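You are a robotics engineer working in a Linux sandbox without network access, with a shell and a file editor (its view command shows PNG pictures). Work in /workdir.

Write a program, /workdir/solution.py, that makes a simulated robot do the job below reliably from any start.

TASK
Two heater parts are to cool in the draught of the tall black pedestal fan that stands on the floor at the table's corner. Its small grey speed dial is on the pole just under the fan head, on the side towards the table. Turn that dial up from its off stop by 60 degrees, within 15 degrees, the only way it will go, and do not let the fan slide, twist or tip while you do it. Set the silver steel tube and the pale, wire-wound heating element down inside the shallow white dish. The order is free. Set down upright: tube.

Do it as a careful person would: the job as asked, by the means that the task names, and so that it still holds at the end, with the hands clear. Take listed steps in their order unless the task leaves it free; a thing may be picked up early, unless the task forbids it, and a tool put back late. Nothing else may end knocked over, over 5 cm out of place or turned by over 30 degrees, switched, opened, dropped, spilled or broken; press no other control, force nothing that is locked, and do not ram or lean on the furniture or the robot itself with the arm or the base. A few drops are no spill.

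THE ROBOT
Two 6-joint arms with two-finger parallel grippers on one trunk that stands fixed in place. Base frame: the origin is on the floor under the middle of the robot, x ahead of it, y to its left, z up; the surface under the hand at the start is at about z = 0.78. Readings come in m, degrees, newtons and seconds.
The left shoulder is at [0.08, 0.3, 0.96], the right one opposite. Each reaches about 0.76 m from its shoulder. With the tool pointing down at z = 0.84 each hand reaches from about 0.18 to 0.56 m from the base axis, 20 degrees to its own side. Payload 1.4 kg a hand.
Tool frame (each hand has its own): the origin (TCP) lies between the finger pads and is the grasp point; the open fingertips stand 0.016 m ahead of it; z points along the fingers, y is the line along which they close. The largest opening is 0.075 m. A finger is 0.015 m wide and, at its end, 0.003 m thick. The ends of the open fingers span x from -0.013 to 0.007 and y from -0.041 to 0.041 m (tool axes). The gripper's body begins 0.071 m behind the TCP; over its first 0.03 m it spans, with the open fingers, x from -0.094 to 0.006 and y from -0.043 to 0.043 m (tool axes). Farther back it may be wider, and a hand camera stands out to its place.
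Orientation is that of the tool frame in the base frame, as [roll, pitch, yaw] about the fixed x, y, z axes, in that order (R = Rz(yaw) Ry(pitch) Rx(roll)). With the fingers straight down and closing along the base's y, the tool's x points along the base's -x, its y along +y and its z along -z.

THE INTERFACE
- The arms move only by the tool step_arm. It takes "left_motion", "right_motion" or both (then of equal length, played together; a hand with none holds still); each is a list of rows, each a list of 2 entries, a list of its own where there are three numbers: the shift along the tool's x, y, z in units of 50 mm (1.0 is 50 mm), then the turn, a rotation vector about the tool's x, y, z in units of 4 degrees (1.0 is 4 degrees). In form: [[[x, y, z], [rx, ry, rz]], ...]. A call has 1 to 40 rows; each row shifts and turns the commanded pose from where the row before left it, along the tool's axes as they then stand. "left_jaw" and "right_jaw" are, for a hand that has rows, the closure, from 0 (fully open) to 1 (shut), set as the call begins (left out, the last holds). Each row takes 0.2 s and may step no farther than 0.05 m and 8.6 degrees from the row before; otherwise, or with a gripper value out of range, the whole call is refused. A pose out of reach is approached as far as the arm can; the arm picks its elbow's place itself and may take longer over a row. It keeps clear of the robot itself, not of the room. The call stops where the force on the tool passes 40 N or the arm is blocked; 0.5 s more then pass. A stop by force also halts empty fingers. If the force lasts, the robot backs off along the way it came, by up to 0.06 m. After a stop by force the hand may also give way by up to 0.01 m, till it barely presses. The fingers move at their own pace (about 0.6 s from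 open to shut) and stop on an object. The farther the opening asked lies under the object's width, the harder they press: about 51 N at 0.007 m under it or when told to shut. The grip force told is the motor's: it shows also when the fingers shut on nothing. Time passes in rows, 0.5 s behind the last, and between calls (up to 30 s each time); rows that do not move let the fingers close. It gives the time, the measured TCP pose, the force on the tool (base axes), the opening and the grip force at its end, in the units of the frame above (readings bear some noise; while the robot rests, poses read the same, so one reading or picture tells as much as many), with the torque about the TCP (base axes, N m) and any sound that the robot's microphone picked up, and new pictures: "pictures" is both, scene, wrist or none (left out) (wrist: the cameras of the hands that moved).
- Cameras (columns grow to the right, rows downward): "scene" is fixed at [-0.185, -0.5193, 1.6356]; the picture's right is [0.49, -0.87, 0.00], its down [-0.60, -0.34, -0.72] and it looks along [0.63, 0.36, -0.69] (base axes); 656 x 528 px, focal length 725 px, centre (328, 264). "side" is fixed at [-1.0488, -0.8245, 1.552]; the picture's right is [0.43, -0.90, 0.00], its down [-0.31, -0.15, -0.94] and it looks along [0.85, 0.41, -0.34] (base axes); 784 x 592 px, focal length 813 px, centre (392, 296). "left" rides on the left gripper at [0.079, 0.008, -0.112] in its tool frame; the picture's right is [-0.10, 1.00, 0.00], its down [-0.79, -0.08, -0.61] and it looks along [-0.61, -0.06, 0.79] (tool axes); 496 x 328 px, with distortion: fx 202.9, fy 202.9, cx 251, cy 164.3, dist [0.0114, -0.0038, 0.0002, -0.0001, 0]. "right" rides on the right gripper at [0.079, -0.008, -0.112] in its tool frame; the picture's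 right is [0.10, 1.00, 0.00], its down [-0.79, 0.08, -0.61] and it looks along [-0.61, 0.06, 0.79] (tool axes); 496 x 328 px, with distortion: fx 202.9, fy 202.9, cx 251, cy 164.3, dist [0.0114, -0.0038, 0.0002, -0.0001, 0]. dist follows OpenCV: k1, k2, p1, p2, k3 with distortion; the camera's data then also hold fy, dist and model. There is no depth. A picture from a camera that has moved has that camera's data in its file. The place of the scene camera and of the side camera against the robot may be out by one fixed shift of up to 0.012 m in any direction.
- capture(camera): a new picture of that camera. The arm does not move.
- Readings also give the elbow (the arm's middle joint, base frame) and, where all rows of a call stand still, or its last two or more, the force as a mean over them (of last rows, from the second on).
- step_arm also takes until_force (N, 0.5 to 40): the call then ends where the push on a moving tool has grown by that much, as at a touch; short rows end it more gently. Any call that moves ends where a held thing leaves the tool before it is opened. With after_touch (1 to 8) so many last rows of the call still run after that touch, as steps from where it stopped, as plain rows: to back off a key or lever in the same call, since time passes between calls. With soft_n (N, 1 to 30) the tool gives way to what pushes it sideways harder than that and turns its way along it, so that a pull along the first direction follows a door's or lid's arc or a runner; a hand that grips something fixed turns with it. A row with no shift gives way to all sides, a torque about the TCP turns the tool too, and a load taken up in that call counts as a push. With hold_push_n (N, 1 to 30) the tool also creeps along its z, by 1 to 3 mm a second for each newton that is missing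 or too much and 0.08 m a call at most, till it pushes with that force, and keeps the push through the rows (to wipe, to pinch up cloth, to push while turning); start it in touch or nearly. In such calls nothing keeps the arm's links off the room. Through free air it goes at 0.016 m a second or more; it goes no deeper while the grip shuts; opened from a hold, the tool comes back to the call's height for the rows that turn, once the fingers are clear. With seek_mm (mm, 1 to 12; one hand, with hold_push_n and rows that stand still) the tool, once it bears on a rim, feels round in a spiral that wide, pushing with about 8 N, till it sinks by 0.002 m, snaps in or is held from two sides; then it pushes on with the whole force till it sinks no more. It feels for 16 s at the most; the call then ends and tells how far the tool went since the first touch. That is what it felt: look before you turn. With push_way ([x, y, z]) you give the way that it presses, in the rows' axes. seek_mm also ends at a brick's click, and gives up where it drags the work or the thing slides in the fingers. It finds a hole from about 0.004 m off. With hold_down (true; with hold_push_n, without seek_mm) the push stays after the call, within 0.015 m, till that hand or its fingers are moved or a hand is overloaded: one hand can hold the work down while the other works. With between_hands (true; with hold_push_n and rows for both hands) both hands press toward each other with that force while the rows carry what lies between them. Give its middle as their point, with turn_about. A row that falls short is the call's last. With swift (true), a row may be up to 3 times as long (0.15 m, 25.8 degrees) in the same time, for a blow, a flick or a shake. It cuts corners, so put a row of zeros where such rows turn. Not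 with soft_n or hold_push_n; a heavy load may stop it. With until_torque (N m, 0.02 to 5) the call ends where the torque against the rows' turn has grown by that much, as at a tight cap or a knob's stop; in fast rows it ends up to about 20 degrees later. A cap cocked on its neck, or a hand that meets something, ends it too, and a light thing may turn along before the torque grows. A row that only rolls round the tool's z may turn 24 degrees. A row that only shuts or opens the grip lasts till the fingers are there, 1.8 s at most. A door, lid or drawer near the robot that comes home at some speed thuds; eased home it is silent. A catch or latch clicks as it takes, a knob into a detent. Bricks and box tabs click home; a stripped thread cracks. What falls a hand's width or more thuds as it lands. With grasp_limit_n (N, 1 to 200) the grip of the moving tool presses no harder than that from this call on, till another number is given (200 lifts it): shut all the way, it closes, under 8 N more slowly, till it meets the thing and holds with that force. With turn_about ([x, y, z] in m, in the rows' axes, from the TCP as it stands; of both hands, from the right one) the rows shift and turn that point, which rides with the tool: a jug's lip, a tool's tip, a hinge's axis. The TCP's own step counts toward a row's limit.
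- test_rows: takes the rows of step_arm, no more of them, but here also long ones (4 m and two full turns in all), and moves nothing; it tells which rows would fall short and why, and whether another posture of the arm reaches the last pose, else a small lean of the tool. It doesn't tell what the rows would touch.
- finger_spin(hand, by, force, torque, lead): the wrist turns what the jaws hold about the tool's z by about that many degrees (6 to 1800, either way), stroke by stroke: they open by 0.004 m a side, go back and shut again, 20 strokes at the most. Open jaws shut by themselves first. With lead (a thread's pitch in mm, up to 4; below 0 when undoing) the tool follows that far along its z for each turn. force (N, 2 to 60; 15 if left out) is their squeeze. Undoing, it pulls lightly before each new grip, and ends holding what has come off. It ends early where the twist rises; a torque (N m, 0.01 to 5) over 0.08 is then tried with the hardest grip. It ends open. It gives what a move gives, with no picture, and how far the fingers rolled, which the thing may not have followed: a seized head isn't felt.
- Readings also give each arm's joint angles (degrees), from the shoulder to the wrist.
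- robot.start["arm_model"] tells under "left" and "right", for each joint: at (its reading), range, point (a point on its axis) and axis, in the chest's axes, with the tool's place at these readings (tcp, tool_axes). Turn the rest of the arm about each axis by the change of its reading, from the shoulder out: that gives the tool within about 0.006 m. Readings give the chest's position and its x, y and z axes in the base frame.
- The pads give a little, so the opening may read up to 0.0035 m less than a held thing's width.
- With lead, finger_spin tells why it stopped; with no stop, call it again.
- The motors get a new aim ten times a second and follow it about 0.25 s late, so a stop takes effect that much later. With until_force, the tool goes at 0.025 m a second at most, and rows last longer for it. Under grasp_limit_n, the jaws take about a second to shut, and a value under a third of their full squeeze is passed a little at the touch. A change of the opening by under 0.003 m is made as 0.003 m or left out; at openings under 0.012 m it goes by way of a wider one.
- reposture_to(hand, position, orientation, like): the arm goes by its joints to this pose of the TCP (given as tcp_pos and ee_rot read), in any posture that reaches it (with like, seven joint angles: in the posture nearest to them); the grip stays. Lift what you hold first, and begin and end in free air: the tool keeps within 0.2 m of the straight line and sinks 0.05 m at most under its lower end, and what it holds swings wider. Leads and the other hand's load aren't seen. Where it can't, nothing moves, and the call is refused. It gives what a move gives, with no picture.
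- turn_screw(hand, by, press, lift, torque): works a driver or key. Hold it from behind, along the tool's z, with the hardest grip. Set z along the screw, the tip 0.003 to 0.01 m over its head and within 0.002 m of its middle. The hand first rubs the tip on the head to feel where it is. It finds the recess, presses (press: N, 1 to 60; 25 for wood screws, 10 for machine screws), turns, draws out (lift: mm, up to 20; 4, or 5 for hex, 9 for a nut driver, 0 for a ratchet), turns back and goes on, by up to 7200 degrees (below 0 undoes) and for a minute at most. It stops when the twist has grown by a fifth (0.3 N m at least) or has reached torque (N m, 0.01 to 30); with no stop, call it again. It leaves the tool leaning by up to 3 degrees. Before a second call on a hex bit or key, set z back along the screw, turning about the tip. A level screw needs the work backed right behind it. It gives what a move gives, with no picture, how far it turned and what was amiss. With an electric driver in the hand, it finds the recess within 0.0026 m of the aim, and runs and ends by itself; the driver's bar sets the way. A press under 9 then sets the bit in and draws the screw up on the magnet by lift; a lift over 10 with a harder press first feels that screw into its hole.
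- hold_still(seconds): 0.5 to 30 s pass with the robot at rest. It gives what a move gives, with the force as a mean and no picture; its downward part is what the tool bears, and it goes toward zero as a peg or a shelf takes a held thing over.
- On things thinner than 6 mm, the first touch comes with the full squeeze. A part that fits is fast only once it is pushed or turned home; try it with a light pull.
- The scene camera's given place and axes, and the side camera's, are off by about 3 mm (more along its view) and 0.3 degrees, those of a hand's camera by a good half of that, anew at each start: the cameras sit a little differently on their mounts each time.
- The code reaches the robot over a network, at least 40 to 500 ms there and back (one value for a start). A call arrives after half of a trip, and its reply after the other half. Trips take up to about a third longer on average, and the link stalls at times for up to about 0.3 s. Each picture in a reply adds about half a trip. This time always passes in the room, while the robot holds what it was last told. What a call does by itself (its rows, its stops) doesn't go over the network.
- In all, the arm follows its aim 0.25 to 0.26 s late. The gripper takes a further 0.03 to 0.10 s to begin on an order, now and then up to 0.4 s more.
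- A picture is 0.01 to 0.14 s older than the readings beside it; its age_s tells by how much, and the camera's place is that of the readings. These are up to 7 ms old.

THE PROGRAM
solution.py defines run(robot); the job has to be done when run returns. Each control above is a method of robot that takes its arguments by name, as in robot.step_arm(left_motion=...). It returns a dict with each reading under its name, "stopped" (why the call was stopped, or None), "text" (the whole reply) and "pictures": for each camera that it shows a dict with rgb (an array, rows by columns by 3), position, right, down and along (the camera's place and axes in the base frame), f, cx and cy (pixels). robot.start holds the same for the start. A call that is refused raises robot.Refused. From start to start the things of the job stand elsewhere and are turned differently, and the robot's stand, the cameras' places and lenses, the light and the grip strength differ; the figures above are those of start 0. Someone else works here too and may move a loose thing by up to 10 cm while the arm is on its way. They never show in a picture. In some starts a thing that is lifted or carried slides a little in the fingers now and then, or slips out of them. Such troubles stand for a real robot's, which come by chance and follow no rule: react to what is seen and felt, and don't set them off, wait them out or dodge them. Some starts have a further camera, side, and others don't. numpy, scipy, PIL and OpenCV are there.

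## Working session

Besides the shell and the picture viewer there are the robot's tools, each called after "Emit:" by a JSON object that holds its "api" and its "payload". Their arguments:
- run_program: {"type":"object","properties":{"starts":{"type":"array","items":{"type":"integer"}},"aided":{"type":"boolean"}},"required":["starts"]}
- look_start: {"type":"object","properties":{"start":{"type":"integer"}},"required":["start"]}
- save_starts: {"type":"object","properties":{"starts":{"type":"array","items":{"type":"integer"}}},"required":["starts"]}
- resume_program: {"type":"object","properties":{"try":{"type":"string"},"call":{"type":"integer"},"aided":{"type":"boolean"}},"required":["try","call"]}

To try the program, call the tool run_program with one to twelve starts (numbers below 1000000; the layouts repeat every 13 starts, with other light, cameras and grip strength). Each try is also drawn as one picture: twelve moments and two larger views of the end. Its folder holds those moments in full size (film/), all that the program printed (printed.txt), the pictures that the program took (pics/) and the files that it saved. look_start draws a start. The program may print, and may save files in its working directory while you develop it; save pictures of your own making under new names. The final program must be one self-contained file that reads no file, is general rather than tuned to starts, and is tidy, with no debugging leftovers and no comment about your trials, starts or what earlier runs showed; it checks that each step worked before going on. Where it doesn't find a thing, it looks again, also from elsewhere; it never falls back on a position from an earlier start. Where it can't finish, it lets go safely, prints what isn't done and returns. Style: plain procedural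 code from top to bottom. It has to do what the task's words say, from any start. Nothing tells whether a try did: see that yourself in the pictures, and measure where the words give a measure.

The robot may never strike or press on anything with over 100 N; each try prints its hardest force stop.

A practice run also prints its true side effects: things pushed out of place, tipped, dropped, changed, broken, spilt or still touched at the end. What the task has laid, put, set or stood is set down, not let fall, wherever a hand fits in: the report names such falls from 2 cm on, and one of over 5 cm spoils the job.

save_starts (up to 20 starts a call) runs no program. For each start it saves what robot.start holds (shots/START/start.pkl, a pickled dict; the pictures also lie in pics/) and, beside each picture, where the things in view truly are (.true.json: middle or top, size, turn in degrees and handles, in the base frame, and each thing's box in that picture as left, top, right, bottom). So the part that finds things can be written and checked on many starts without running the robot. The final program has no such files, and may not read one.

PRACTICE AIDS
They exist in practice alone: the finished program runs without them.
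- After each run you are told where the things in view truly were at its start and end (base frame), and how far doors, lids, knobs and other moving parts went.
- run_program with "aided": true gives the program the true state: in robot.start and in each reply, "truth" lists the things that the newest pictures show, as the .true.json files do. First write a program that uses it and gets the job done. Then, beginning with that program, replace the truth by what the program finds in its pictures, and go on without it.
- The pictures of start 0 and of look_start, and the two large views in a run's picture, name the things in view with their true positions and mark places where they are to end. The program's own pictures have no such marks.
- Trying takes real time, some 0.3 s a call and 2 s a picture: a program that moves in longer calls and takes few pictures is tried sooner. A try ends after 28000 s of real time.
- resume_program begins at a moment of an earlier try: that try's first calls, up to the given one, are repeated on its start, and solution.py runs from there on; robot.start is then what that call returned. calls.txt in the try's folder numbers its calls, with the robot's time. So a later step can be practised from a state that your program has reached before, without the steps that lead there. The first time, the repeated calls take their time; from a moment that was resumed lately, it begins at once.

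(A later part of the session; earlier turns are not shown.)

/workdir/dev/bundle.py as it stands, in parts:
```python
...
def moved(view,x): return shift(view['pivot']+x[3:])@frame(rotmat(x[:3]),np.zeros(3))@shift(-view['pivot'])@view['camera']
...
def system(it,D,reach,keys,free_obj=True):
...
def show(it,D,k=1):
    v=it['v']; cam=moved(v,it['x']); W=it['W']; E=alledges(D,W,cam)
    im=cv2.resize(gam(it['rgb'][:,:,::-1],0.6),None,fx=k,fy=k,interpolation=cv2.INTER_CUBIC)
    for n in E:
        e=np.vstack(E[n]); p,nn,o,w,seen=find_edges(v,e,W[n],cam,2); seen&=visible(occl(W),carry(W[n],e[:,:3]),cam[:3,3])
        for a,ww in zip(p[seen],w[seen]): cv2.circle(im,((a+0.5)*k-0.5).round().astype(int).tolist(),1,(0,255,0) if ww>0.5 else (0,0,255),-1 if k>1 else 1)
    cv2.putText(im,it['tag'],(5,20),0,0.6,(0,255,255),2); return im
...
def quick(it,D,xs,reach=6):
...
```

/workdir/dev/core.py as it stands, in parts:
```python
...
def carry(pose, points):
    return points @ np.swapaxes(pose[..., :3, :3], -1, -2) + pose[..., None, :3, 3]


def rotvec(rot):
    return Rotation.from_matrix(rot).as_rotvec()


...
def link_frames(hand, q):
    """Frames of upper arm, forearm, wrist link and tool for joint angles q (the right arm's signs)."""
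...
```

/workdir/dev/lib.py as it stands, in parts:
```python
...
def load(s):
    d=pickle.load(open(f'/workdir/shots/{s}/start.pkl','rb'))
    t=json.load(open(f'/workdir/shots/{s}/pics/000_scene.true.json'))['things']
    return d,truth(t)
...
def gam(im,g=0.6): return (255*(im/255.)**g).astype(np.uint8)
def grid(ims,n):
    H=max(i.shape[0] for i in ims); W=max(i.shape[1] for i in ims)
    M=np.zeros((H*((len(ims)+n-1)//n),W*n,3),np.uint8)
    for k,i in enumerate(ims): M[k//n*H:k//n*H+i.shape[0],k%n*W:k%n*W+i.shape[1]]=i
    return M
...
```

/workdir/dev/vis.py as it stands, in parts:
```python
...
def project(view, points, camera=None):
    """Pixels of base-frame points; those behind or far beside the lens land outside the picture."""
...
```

View /workdir/v/b2.png

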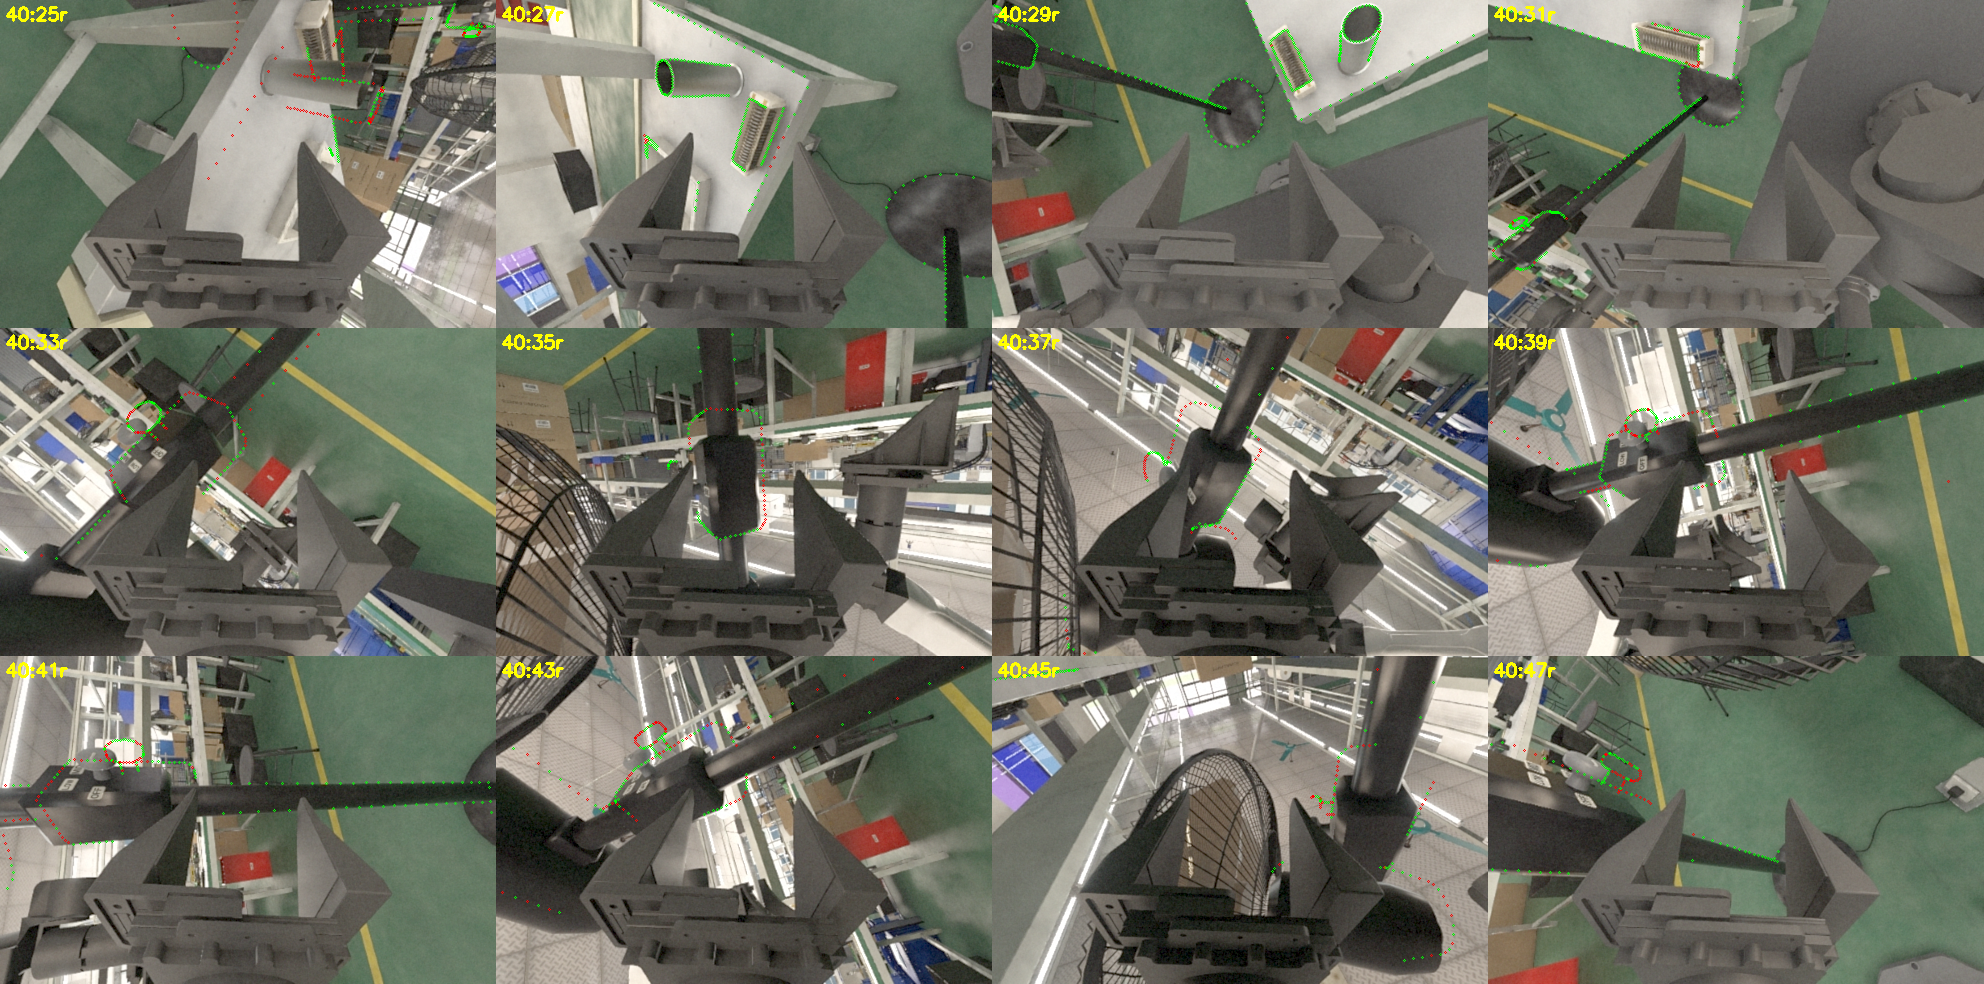

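View /workdir/v/b1.png

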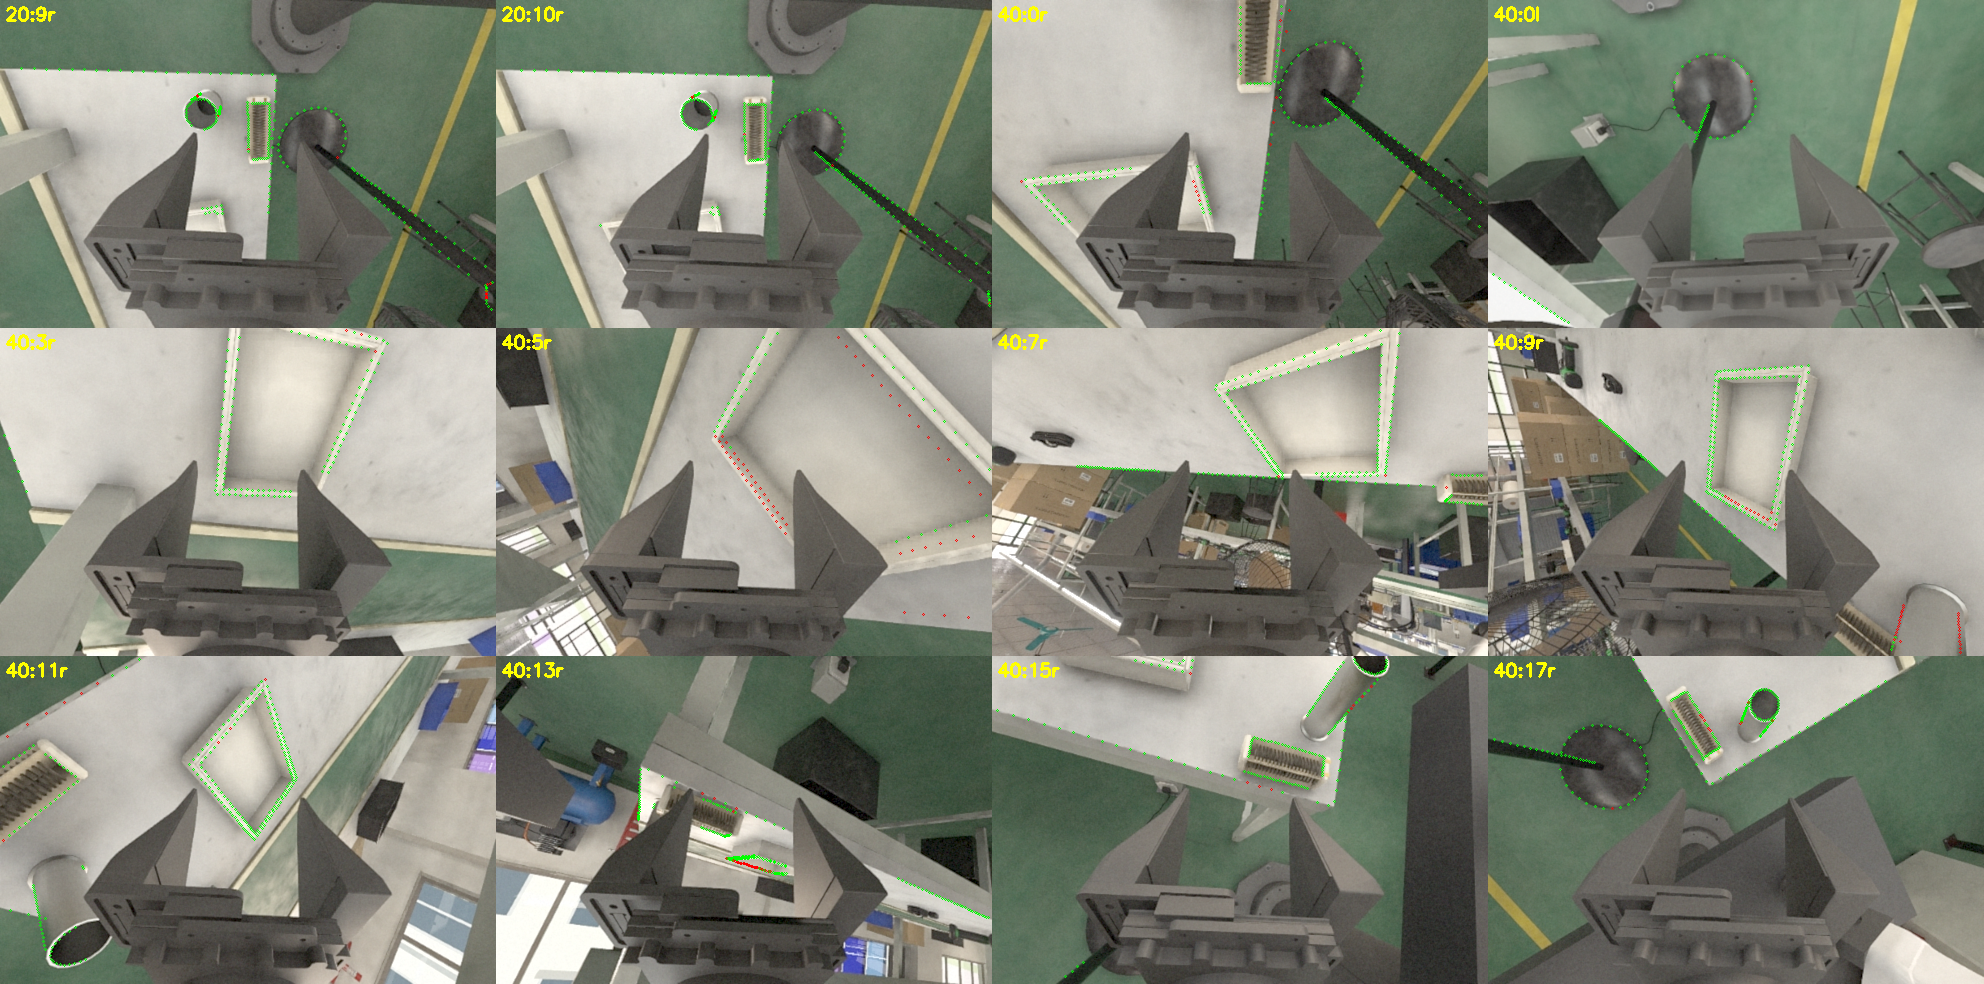

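```bash
cd /workdir/dev; cat > a2.py <<'E'
from bundle import *
D,items=pickle.load(open('bundle.pkl','rb'))
def jac(h,q):
    P=link_frames(h,q)[3]; J=np.zeros((6,6))
    for i in range(6):
        Q=link_frames(h,q+np.eye(6)[i]*0.01)[3]; J[:3,i]=rotvec(Q[:3,:3]@P[:3,:3].T)/0.01; J[3:,i]=(Q[:3,3]-P[:3,3])/0.01
    return J,P
def design(it,mode):
    J,P=jac(it['cam'],it['q']); R=P[:3,:3]; cols=[J]; sd=[3.]*6
    c=it['v']['camera'][:3,3]-P[:3,3]
    M=np.zeros((6,6)); M[:3,:3]=R*np.pi/180; M[3:,:3]=np.array([np.cross(R[:,i],-c) for i in range(3)]).T*np.pi/180; M[3:,3:]=R*0.001
    cols.append(M); sd+=[0.2]*3+[2]*3 if mode<2 else [0.2]*3+[15]*3
    if mode>=1:
        B=np.zeros((6,3)); B[3:]=np.eye(3)*0.001; cols.append(B); sd+=[15]*3
    return np.hstack(cols),np.array(sd)
for run in '08':
  its=[it for it in items if it['cam']=='right' and it['run']==run and it['sc']/it['ns']>0.7 and it['ns']>100 and it['tag'] not in('40:13r','20:5r','20:7r')]
  for mode in(0,1,2):
    A=0;b=0
    for it in its:
        H,sd=design(it,mode); Wt=np.linalg.inv(it['C']+np.diag(np.r_[[np.radians(0.4)]*3,[0.0015]*3]**2)); A=A+H.T@Wt@H; b=b+H.T@Wt@it['x']
    p=np.linalg.solve(A+np.diag(1/sd**2),b); print(run,mode,p.round(1))
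    res=np.array([it['x']-design(it,mode)[0]@p for it in its]); print('  rms',np.degrees(res[:,:3].std(0)),res[:,3:].std(0)*1000)
    if mode==1:
        for it,r in zip(its,res): print('    ',it['tag'],it['q'].round(),np.degrees(r[:3]).round(1),(r[3:]*1000).round(1))
E
python a2.py
```

```text
0 0 [-1.8  0.5 -1.7  2.6 -4.3  1.4 -0.2  0.  -0.  -1.3  0.9  5.3]
  rms [0.46 0.48 0.31] [2.63 4.2  1.82]
0 1 [-0.8 -0.1  0.6  1.3 -4.3  2.4 -0.2 -0.1 -0.  -0.2  1.  -0.5  7.7 -8.1  1.5]
  rms [0.38 0.42 0.25] [0.91 2.15 0.92]
     20:0r [-0. 27. 93. 60.  0. -0.] [-0.1 -0.  -0.1] [ 0.8 -1.  -0.1]
     20:1r [-4. 25. 76. 79.  0. -4.] [-0.1 -0.1  0. ] [ 0.9  1.1 -0.4]
     20:2r [-14.  25.  77.  79.   0.  31.] [ 0.3 -0.  -0. ] [0.3 0.5 0.2]
     20:3r [ -4.  21.  83.  77.   0. -63.] [-0.1  0.  -0.3] [-0.5 -0.3 -0.5]
     20:4r [-12.  20.  89.  53.  -4. -12.] [-0.   0.3  0.1] [-0.6  1.7 -0.7]
     20:8r [-9. 15. 90. 75. -0. -9.] [ 0.  -0.2 -0.3] [-1.  -0.7  2.7]
     20:9r [-4. 16. 93. 86.  1. -4.] [ 0.9 -1.1 -0.2] [-0.4 -3.2 -0.6]
     20:10r [-4. 16. 93. 86.  1. -3.] [ 0.1 -0.6 -0.3] [ 1.3 -0.7 -0.7]
     40:0r [-0. 27. 93. 60.  0. -0.] [-0.  -0.1  0.1] [ 1.3 -3.7 -1.5]
     40:3r [-26.  38.  69.  65.  -3.  51.] [-1.2 -0.3  0.1] [-0.9  6.7  0.3]
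     40:7r [-29.  56.  37.  74. -29. -94.] [0.  0.3 0.2] [-1.5  2.4 -1.1]
     40:9r [ -13.   -5.  146.  -12.    5. -107.] [-0.3  0.7  0.3] [-1.3 -0.7  0.9]
     40:11r [ -8. -14. 149.  -4.  10. 106.] [0.1 0.4 0.1] [-0.2 -0.8 -0.8]
     40:15r [ 44.  47.  87.  79.  41. -49.] [-0.2 -0.5 -0.3] [-0.4 -1.3 -0.7]
     40:17r [ 63. -31. 137.  80.  33. -84.] [-0.3 -0.3  0.2] [-0.8  0.8 -0.2]
     40:23r [-58. -30. 147.  43. -36. -27.] [ 0.2 -0.3  0.2] [1.7 1.6 0.6]
     40:27r [ 37.  31. 102.  77.  38.  32.] [-0.2 -0.  -0.7] [ 0.5  0.6 -0.4]
     40:29r [ 85. -51. 144.  73.  42. -65.] [-0.2 -0.5  0.1] [-0.3 -0.5  0.6]
     40:31r [ 44. -48. 141.  70.  12. -56.] [ 0.2 -0.7  0.2] [0.3 0.  0.8]
0 2 [-0.8 -0.1  0.6  1.3 -4.3  2.3 -0.2 -0.1  0.  -0.1  1.1 -0.6  7.7 -8.2  1.5]
  rms [0.38 0.42 0.25] [0.9  2.16 0.92]
8 0 [ 0.8 -0.2  0.5 -0.7  1.5 -1.9 -0.2  0.  -0.   0.4 -0.1 -2.4]
  rms [0.43 0.51 0.49] [2.   1.22 1.47]
8 1 [ 0.4 -0.1  0.  -0.3  1.5 -2.2 -0.2  0.  -0.   0.4  0.  -1.9 -1.2  3.5 -0.9]
  rms [0.44 0.53 0.5 ] [1.12 1.   1.48]
     48:0r [ 0. 27. 93. 60. -0. -0.] [-0.  -0.5  0.1] [-0.7  0.   0.7]
     48:5r [   3.   18.  130.   -9.   29. -107.] [ 0.2 -0.   0.2] [-0.4  0.8  0. ]
     48:7r [ -7.   1. 144. -16.   7. 109.] [0.2 0.  0.1] [-0.5  0.1  0.4]
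     48:9r [-10.  57.  44.  61.  -2.  42.] [ 0.1 -0.3 -0.1] [-0.5  1.7 -0.9]
     48:11r [   5.   61.   32.   67.   33. -100.] [-0.   0.3 -0. ] [-1.3 -1.2 -0.9]
     48:15r [  6.  33.  73.  74.  43. 101.] [ 0.3 -0.1 -0. ] [-0.4 -1.2  0.3]
     48:19r [-21. -15. 160.   5.  -5. -71.] [ 0.  -0.1  0.1] [ 0.1  0.7 -0.1]
     48:21r [-86.  -4. 145.  40. -51.  68.] [ 0.4 -0.7  0.4] [ 0.2 -0.2 -2.6]
     48:23r [ -3.  21. 108.  66.   5.  36.] [-0.2 -0.8 -0.1] [ 0.5 -0.6  3.2]
     48:25r [  37.   32.   82.   79.   10. -104.] [-0.4 -1.   0.4] [0.1 1.1 2.7]
     48:29r [-10. -47. 158.  22. -27.  -9.] [-0.1 -0.2 -0.3] [ 0.4 -1.1  0.7]
     48:33r [ 42.  50.  57.  20.  -5. -59.] [-1.4  1.1  1.7] [ 3.4 -1.6 -0.2]
8 2 [ 0.4 -0.1  0.  -0.3  1.5 -2.2 -0.2  0.  -0.   0.5  0.  -2.3 -1.1  3.4 -1.3]
  rms [0.44 0.53 0.5 ] [1.13 0.98 1.46]
```

```bash
cd /workdir
cd dev; cat > a3.py <<'E'
from bundle import *
import bundle
D,items=pickle.load(open('bundle.pkl','rb'))
Q0=np.array([0,26.6,93.3,59.8,0,0])
def jac(h,q):
    P=link_frames(h,q)[3]; J=np.zeros((6,6))
    for i in range(6):
        Q=link_frames(h,q+np.eye(6)[i]*0.01)[3]; J[:3,i]=rotvec(Q[:3,:3]@P[:3,:3].T)/0.01; J[3:,i]=(Q[:3,3]-P[:3,3])/0.01
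    return J,P
def design(it):
    J,P=jac(it['cam'],it['q']); R=P[:3,:3]; J[3:]-=jac(it['cam'],Q0)[0][3:]
    c=it['v']['camera'][:3,3]-P[:3,3]
    M=np.zeros((6,6)); M[:3,:3]=R*np.pi/180; M[3:,:3]=np.array([np.cross(R[:,i],-c) for i in range(3)]).T*np.pi/180; M[3:,3:]=R*0.001
    B=np.zeros((6,3)); B[3:]=np.eye(3)*0.001
    return np.hstack([J,M,B])
SD=np.array([1,1,1,2,3,3]+[0.2]*3+[1.5]*3+[2]*3)
NOISE=np.diag(np.r_[[np.radians(0.5)]*3,[0.0015]*3]**2)
def glob(its):
    A=np.diag(1/SD**2);b=np.zeros(15)
    for it in its:
        H=design(it); Wt=np.linalg.inv(it['C']+NOISE); A=A+H.T@Wt@H; b=b+H.T@Wt@it['x']
    return np.linalg.solve(A,b),np.linalg.inv(A)
def fit2(it,D,x0,m,P,reaches=(6,4,3,2)):
    it['x']=x0.copy()
    for reach in reaches:
        A,b,sc,ns=system(it,D,reach,[]); it['x']=it['x']+np.linalg.solve(A+P,b-P@(it['x']-m))
    it['C']=np.linalg.inv(A+np.diag([1/0.1**2]*3+[1/0.05**2]*3)); it['sc'],it['ns']=sc,ns; it['m'],it['P']=m,P
    return it['x'],sc
if __name__=='__main__':
  rng=np.random.default_rng(0)
  for run,h in(('0','right'),('8','right'),('8','left')):
    al=[it for it in items if it['cam']==h and it['run']==run]
    good=[it for it in al if it['sc']/it['ns']>0.72 and it['tag'] not in('40:13r','20:5r','20:7r','20:6r')]
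    for it in al:
        if any(it is g for g in good): continue
        p,C=glob(good); H=design(it); m=H@p; S=H@C@H.T+NOISE
        xs=quick(it,D,np.vstack([m,rng.multivariate_normal(m,S,60 if h=='right' else 200)]),4); P=np.linalg.inv(S)
        x=max([fit2(it,D,x,m,P) for x in xs[:3]],key=lambda t:t[1])[0]; fit2(it,D,x,m,P,(2,))
        print(it['tag'],'%.2f'%(it['sc']/it['ns']),np.degrees(x[:3]-m[:3]),(x[3:]-m[3:])*1000,'pred',m[3:]*1000,flush=True)
        if it['sc']/it['ns']>0.66: good.append(it)
    p,C=glob(good); print(run,h,p)
    for it in al:
        H=design(it); it['m']=H@p; it['P']=np.linalg.inv(H@C@H.T+NOISE)
  pickle.dump((D,items),open('bundle2.pkl','wb'))
  w=[it for it in items if it['cam'] in HANDS]
  cv2.imwrite('../v/b1.png',grid([show(it,D) for it in w[27:39]],4))
  cv2.imwrite('../v/b2.png',grid([show(it,D) for it in w[57:77]],4))
E
time python a3.py
```

```text
20:5r 0.82 [-0.    0.43  0.02] [-1.63  1.36 -0.51] pred [ 1.01  1.95 -2.87]
20:6r 0.99 [-0.46  0.34 -0.47] [-0.07 -1.18 -0.8 ] pred [ 1.89 -0.02 -4.45]
20:7r 0.82 [0.11 0.47 0.05] [-1.45  1.28 -1.01] pred [ 0.7   1.94 -2.85]
40:5r 0.80 [0.22 0.28 0.01] [-1.39 -2.3  -1.33] pred [  2.13  -3.94 -12.93]
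40:13r 0.71 [ 0.31 -0.18 -0.31] [ 2.03  1.16 -0.56] pred [-3.03 -7.22 -3.02]
40:19r 0.68 [-0.1  -0.16  0.16] [1.54 2.08 1.45] pred [4.88 5.99 0.37]
40:21r 0.71 [ 0.24 -0.3   0.19] [2.21 1.36 0.78] pred [10.7   6.44  5.66]
40:23r 0.72 [ 0.19 -0.28  0.19] [1.8  1.13 0.66] pred [10.96  6.68  5.79]
40:25r 0.70 [-0.14 -0.57 -0.24] [ 1.97 -1.61  0.45] pred [15.13 -0.49 12.67]
40:33r 0.53 [0.1  0.37 0.23] [ 0.05 -1.92 -1.28] pred [-1.33 -8.86 -9.2 ]
40:35r 0.63 [-0.35 -0.25  0.01] [-3.65 -2.15 -1.63] pred [-2.79 -8.69 -4.7 ]
40:37r 0.48 [-0.08 -0.44  0.08] [ 0.07 -0.31  1.2 ] pred [-1.56 -8.44 -9.02]
40:39r 0.52 [ 0.23 -0.39 -0.22] [-0.07  0.1   0.24] pred [  2.31  -6.82 -11.19]
40:41r 0.58 [-0.59  0.03 -0.16] [ 0.29 -1.83 -0.36] pred [  6.46  -6.35 -11.94]
40:43r 0.55 [-0.57 -0.38 -0.36] [ 0.84 -3.24 -4.07] pred [  7.19  -3.51 -10.27]
40:45r 0.47 [0.48 0.13 0.6 ] [-2.16 -2.3  -0.03] pred [ 7.02 -2.16 -5.78]
40:47r 0.60 [-0.79  0.38  0.07] [ 1.16 -3.82 -2.31] pred [ 10.11 -10.27 -14.19]
40:49r 0.65 [-0.34 -0.39  0.22] [0.18 0.46 1.58] pred [ 10.14  -5.99 -13.55]
40:51r 0.73 [ 0.01 -0.25  0.41] [-3.31 -3.56 -1.92] pred [  5.71 -13.98 -14.24]
0 right [-0.9   0.07  0.38  1.45 -4.43  2.34 -0.13 -0.08 -0.05 -0.11  1.64 -0.8  -0.49  1.01  0.38]
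48:3r 0.70 [ 0.08 -0.08  0.1 ] [ 0.29  0.24 -0.68] pred [-1.06  0.53 -1.  ]
48:13r 0.87 [ 0.4  -0.13 -0.01] [ 0.88  0.64 -0.77] pred [2.25 3.68 3.77]
48:17r 0.58 [ 0.33 -0.16  0.45] [ 0.1  -0.18  0.86] pred [-2.5   1.96  2.29]
48:27r 0.78 [-0.13  0.02  0.04] [-0.27 -0.66 -0.63] pred [-0.76  0.04  1.97]
48:29r 0.72 [-0.08 -0.16 -0.18] [ 0.08 -1.16  0.09] pred [-1.13 -0.87 -0.21]
48:33r 0.68 [-0.37  0.51  0.14] [ 0.79 -2.46 -2.12] pred [-1.85  3.85  3.28]
48:35r 0.64 [0.36 0.32 0.14] [-3.79 -1.76 -2.24] pred [-2.52  2.87  1.42]
48:37r 0.58 [-0.12 -0.84  0.03] [-4.69 -2.95  0.59] pred [-1.38  3.31  0.68]
48:39r 0.61 [ 0.06  0.25 -0.13] [ 2.99 -2.73 -2.68] pred [-2.48  2.72  2.22]
48:41r 0.67 [-0.06 -0.28 -0.12] [ 1.36 -5.11 -3.07] pred [-5.18  2.95  3.01]
48:43r 0.67 [-0.14  0.53 -0.4 ] [-3.62  0.15 -3.75] pred [-3.06  1.26 -1.26]
48:45r 0.63 [0.02 0.54 0.66] [-1.03 -0.3  -2.52] pred [-1.37  2.62 -1.01]
48:47r 0.64 [-0.91 -0.34 -0.13] [ 0.76 -1.28 -3.41] pred [-1.13  2.62 -0.41]
48:49r 0.60 [0.23 0.38 0.15] [ 4.06  0.48 -0.6 ] pred [-4.32  1.27 -0.36]
48:51r 0.71 [-0.66  0.04 -0.07] [ 0.27 -2.67 -1.61] pred [-6.52  4.7   3.65]
8 right [ 0.43  0.22  0.   -0.52  1.63 -2.17 -0.09  0.06 -0.04  0.61  0.66 -2.7   0.52 -0.3  -1.78]
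48:55l 0.61 [-0.04  0.85  0.23] [-1.06 -0.69  0.15] pred [ 1.81 -1.32 -1.9 ]
48:57l 0.67 [-0.4   0.77  0.22] [ 1.03 -3.99 -0.65] pred [ 1.59 -1.29 -4.07]
48:59l 0.63 [0.13 1.05 0.4 ] [-0.41 -2.4  -1.72] pred [ 2.59 -4.21 -5.57]
48:61l 0.58 [-0.36  0.52 -0.06] [ 0.2  -1.78 -1.4 ] pred [ 2.52 -4.11 -5.62]
48:63l 0.66 [-0.15  1.14 -0.51] [-1.52 -0.46 -2.03] pred [ 3.89 -4.41 -6.52]
48:65l 0.61 [-0.38  0.69 -0.05] [-0.74  0.09 -1.39] pred [ 4.1  -4.38 -7.73]
48:67l 0.60 [-0.66  0.55 -1.57] [-1.71  0.23 -0.94] pred [ 2.77 -4.6  -7.07]
48:69l 0.63 [-0.32  0.6   0.94] [ 0.26 -5.48 -2.05] pred [ 2.49 -4.85 -7.19]
48:71l 0.65 [-0.26  0.56  0.91] [ 1.51 -1.82 -0.84] pred [ 2.45 -5.51 -7.58]
48:73l 0.71 [ 0.78  0.24 -0.01] [ 0.8  -2.86 -0.19] pred [ 3.88 -7.42  1.45]
8 left [-0.45  0.52 -0.24  1.29 -1.53  1.7  -0.05  0.04  0.    0.   -0.27 -0.13  1.33 -2.19 -0.42]
real	1m1.563s
user	0m54.453s
sys	0m4.526s
```

View /workdir/v/b1.png

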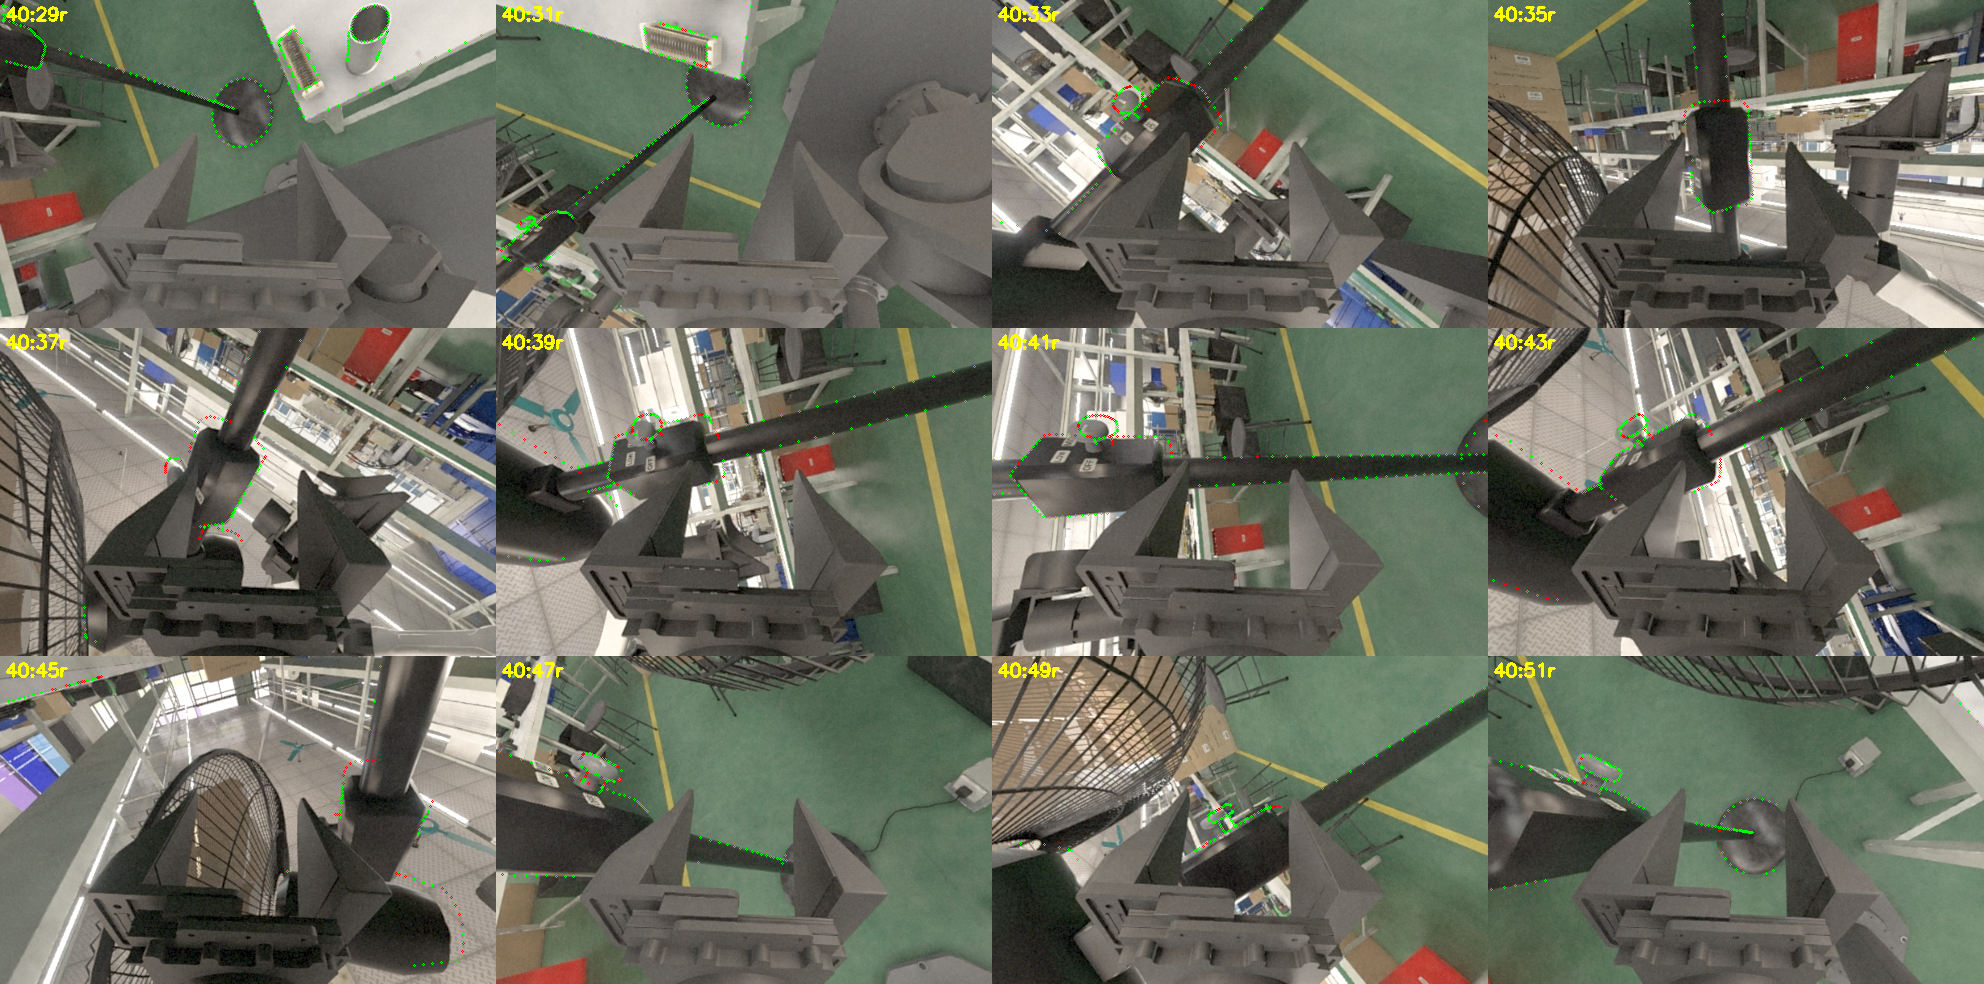

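View /workdir/v/b2.png

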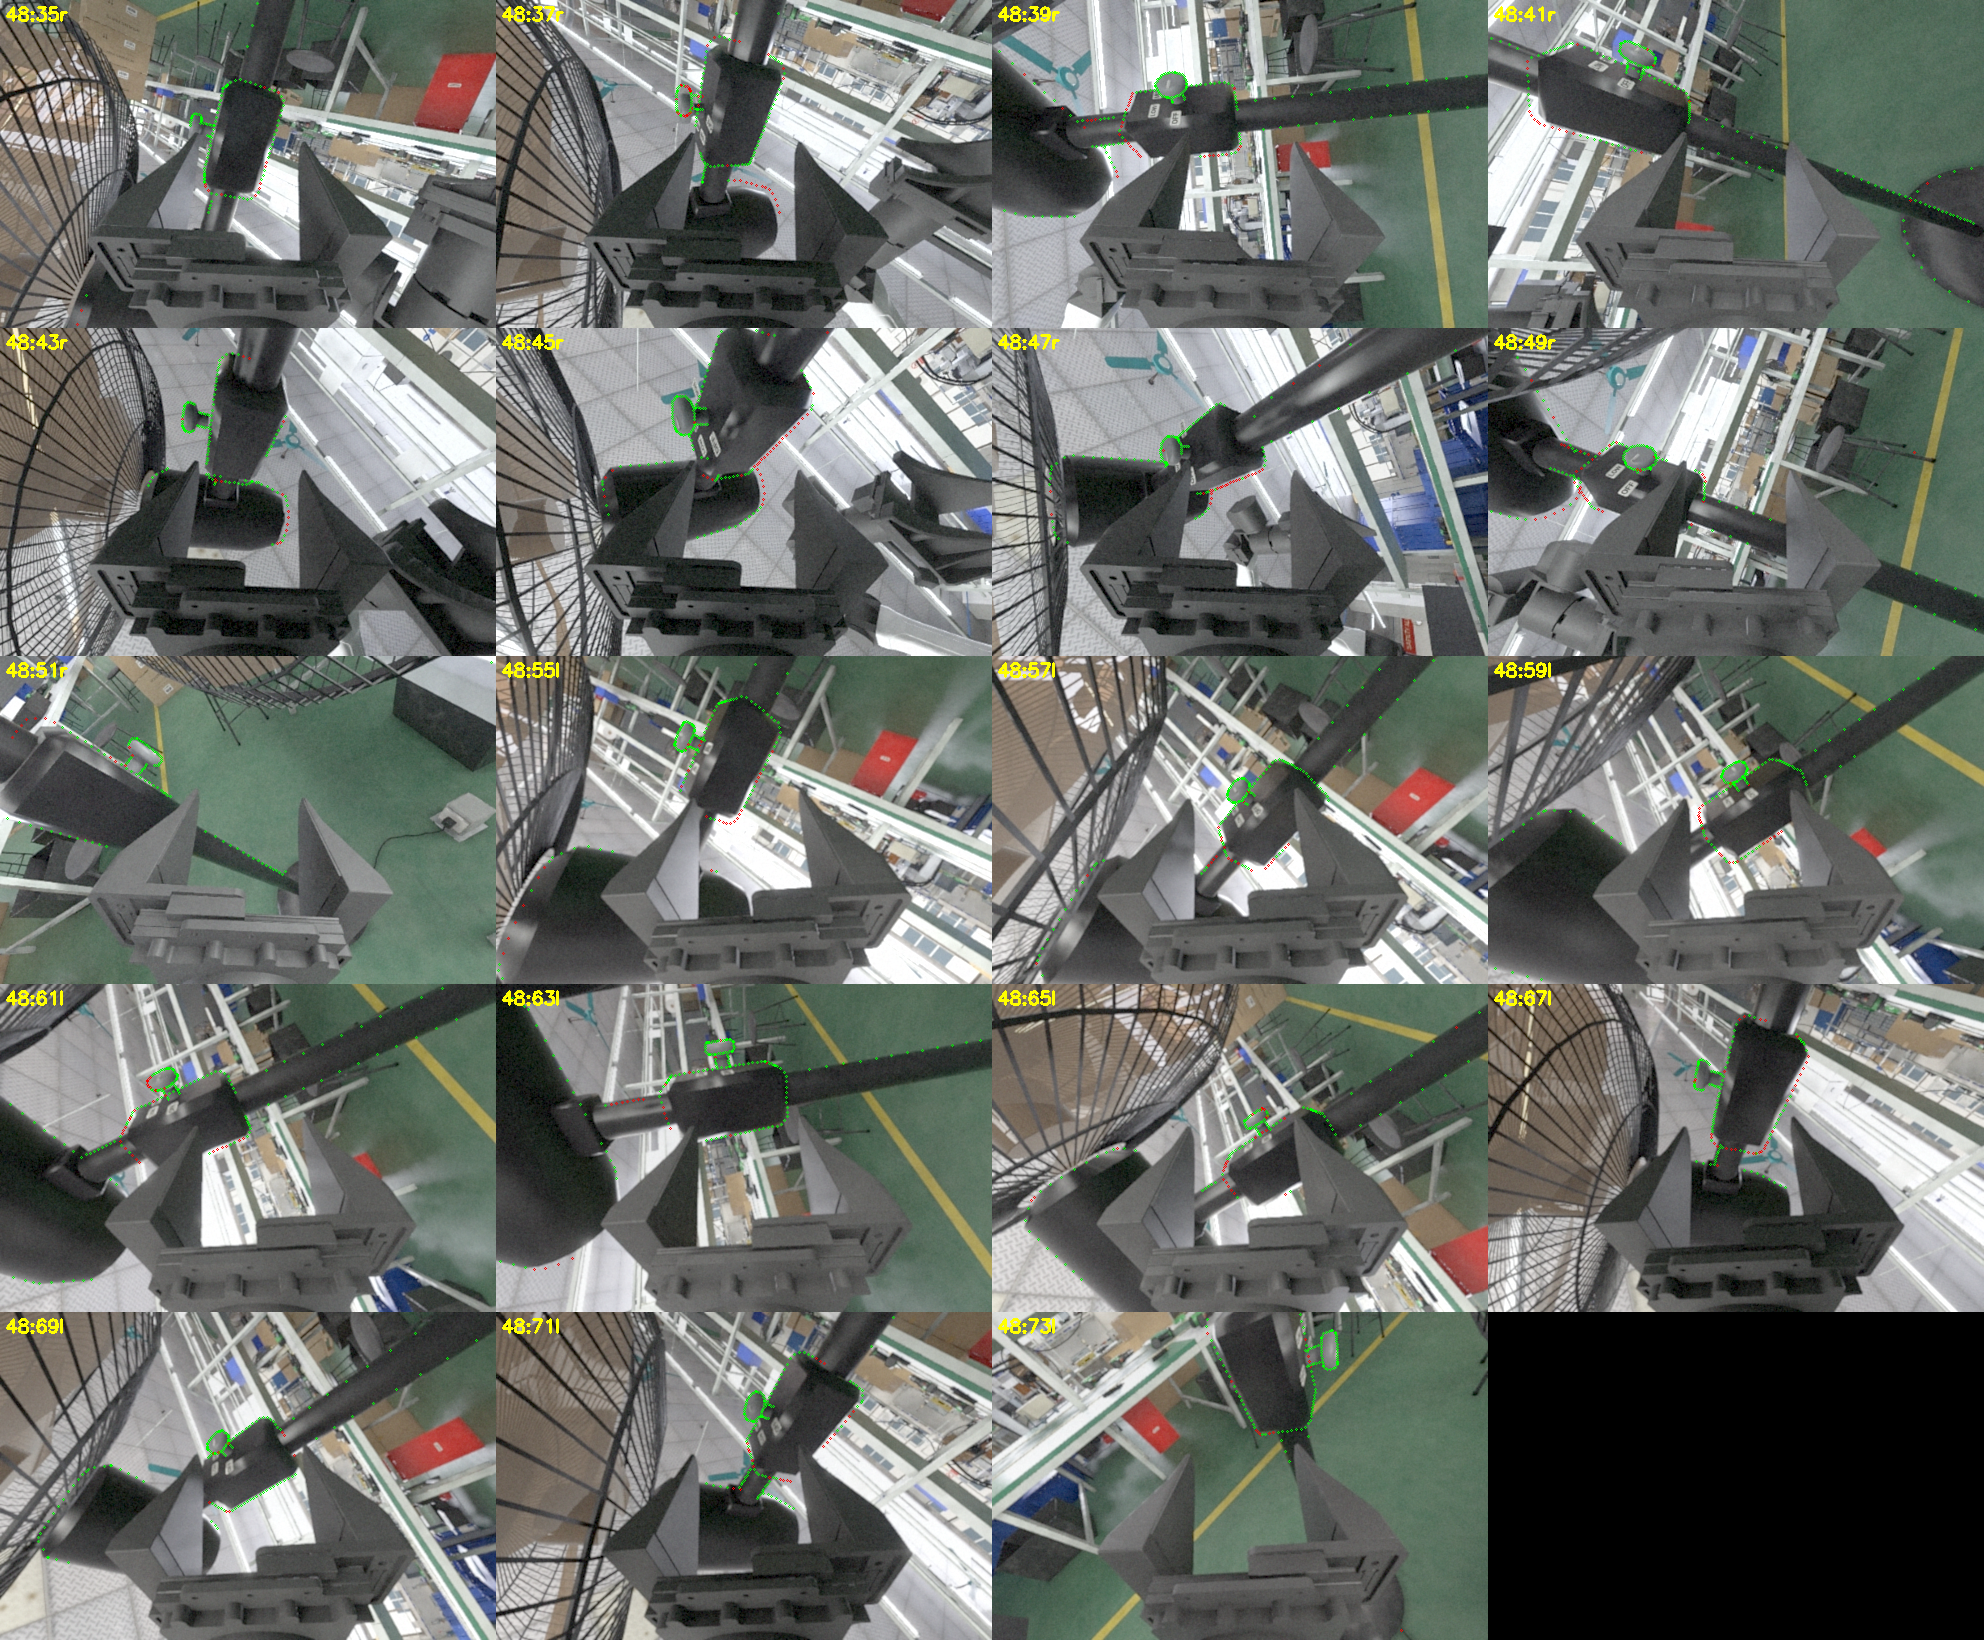

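```bash
cd /workdir/dev; cat > a4.py <<'E'
from bundle import *
D,items=pickle.load(open('bundle2.pkl','rb'))
ims=[]
for t in ['40:39r','40:41r','40:51r','48:39r','48:41r','48:43r','48:45r','48:49r','48:63l','48:67l','48:71l','48:73l']:
    it=[i for i in items if i['tag']==t][0]
    c=project(it['v'],carry(it['W']['fan'],np.array([[0.03,0,0.96]])),moved(it['v'],it['x']))[0]
    k=3.2; M=np.array([[k,0,250-k*c[0]],[0,k,250-k*c[1]]])
    im=cv2.warpAffine(gam(it['rgb'][:,:,::-1],0.55),M,(500,500),flags=cv2.INTER_CUBIC); cv2.putText(im,t,(5,20),0,0.6,(0,255,255),2); ims.append(im)
cv2.imwrite('../v/b1.png',grid(ims,4))
E
python a4.py
```

```text
(no output)
```

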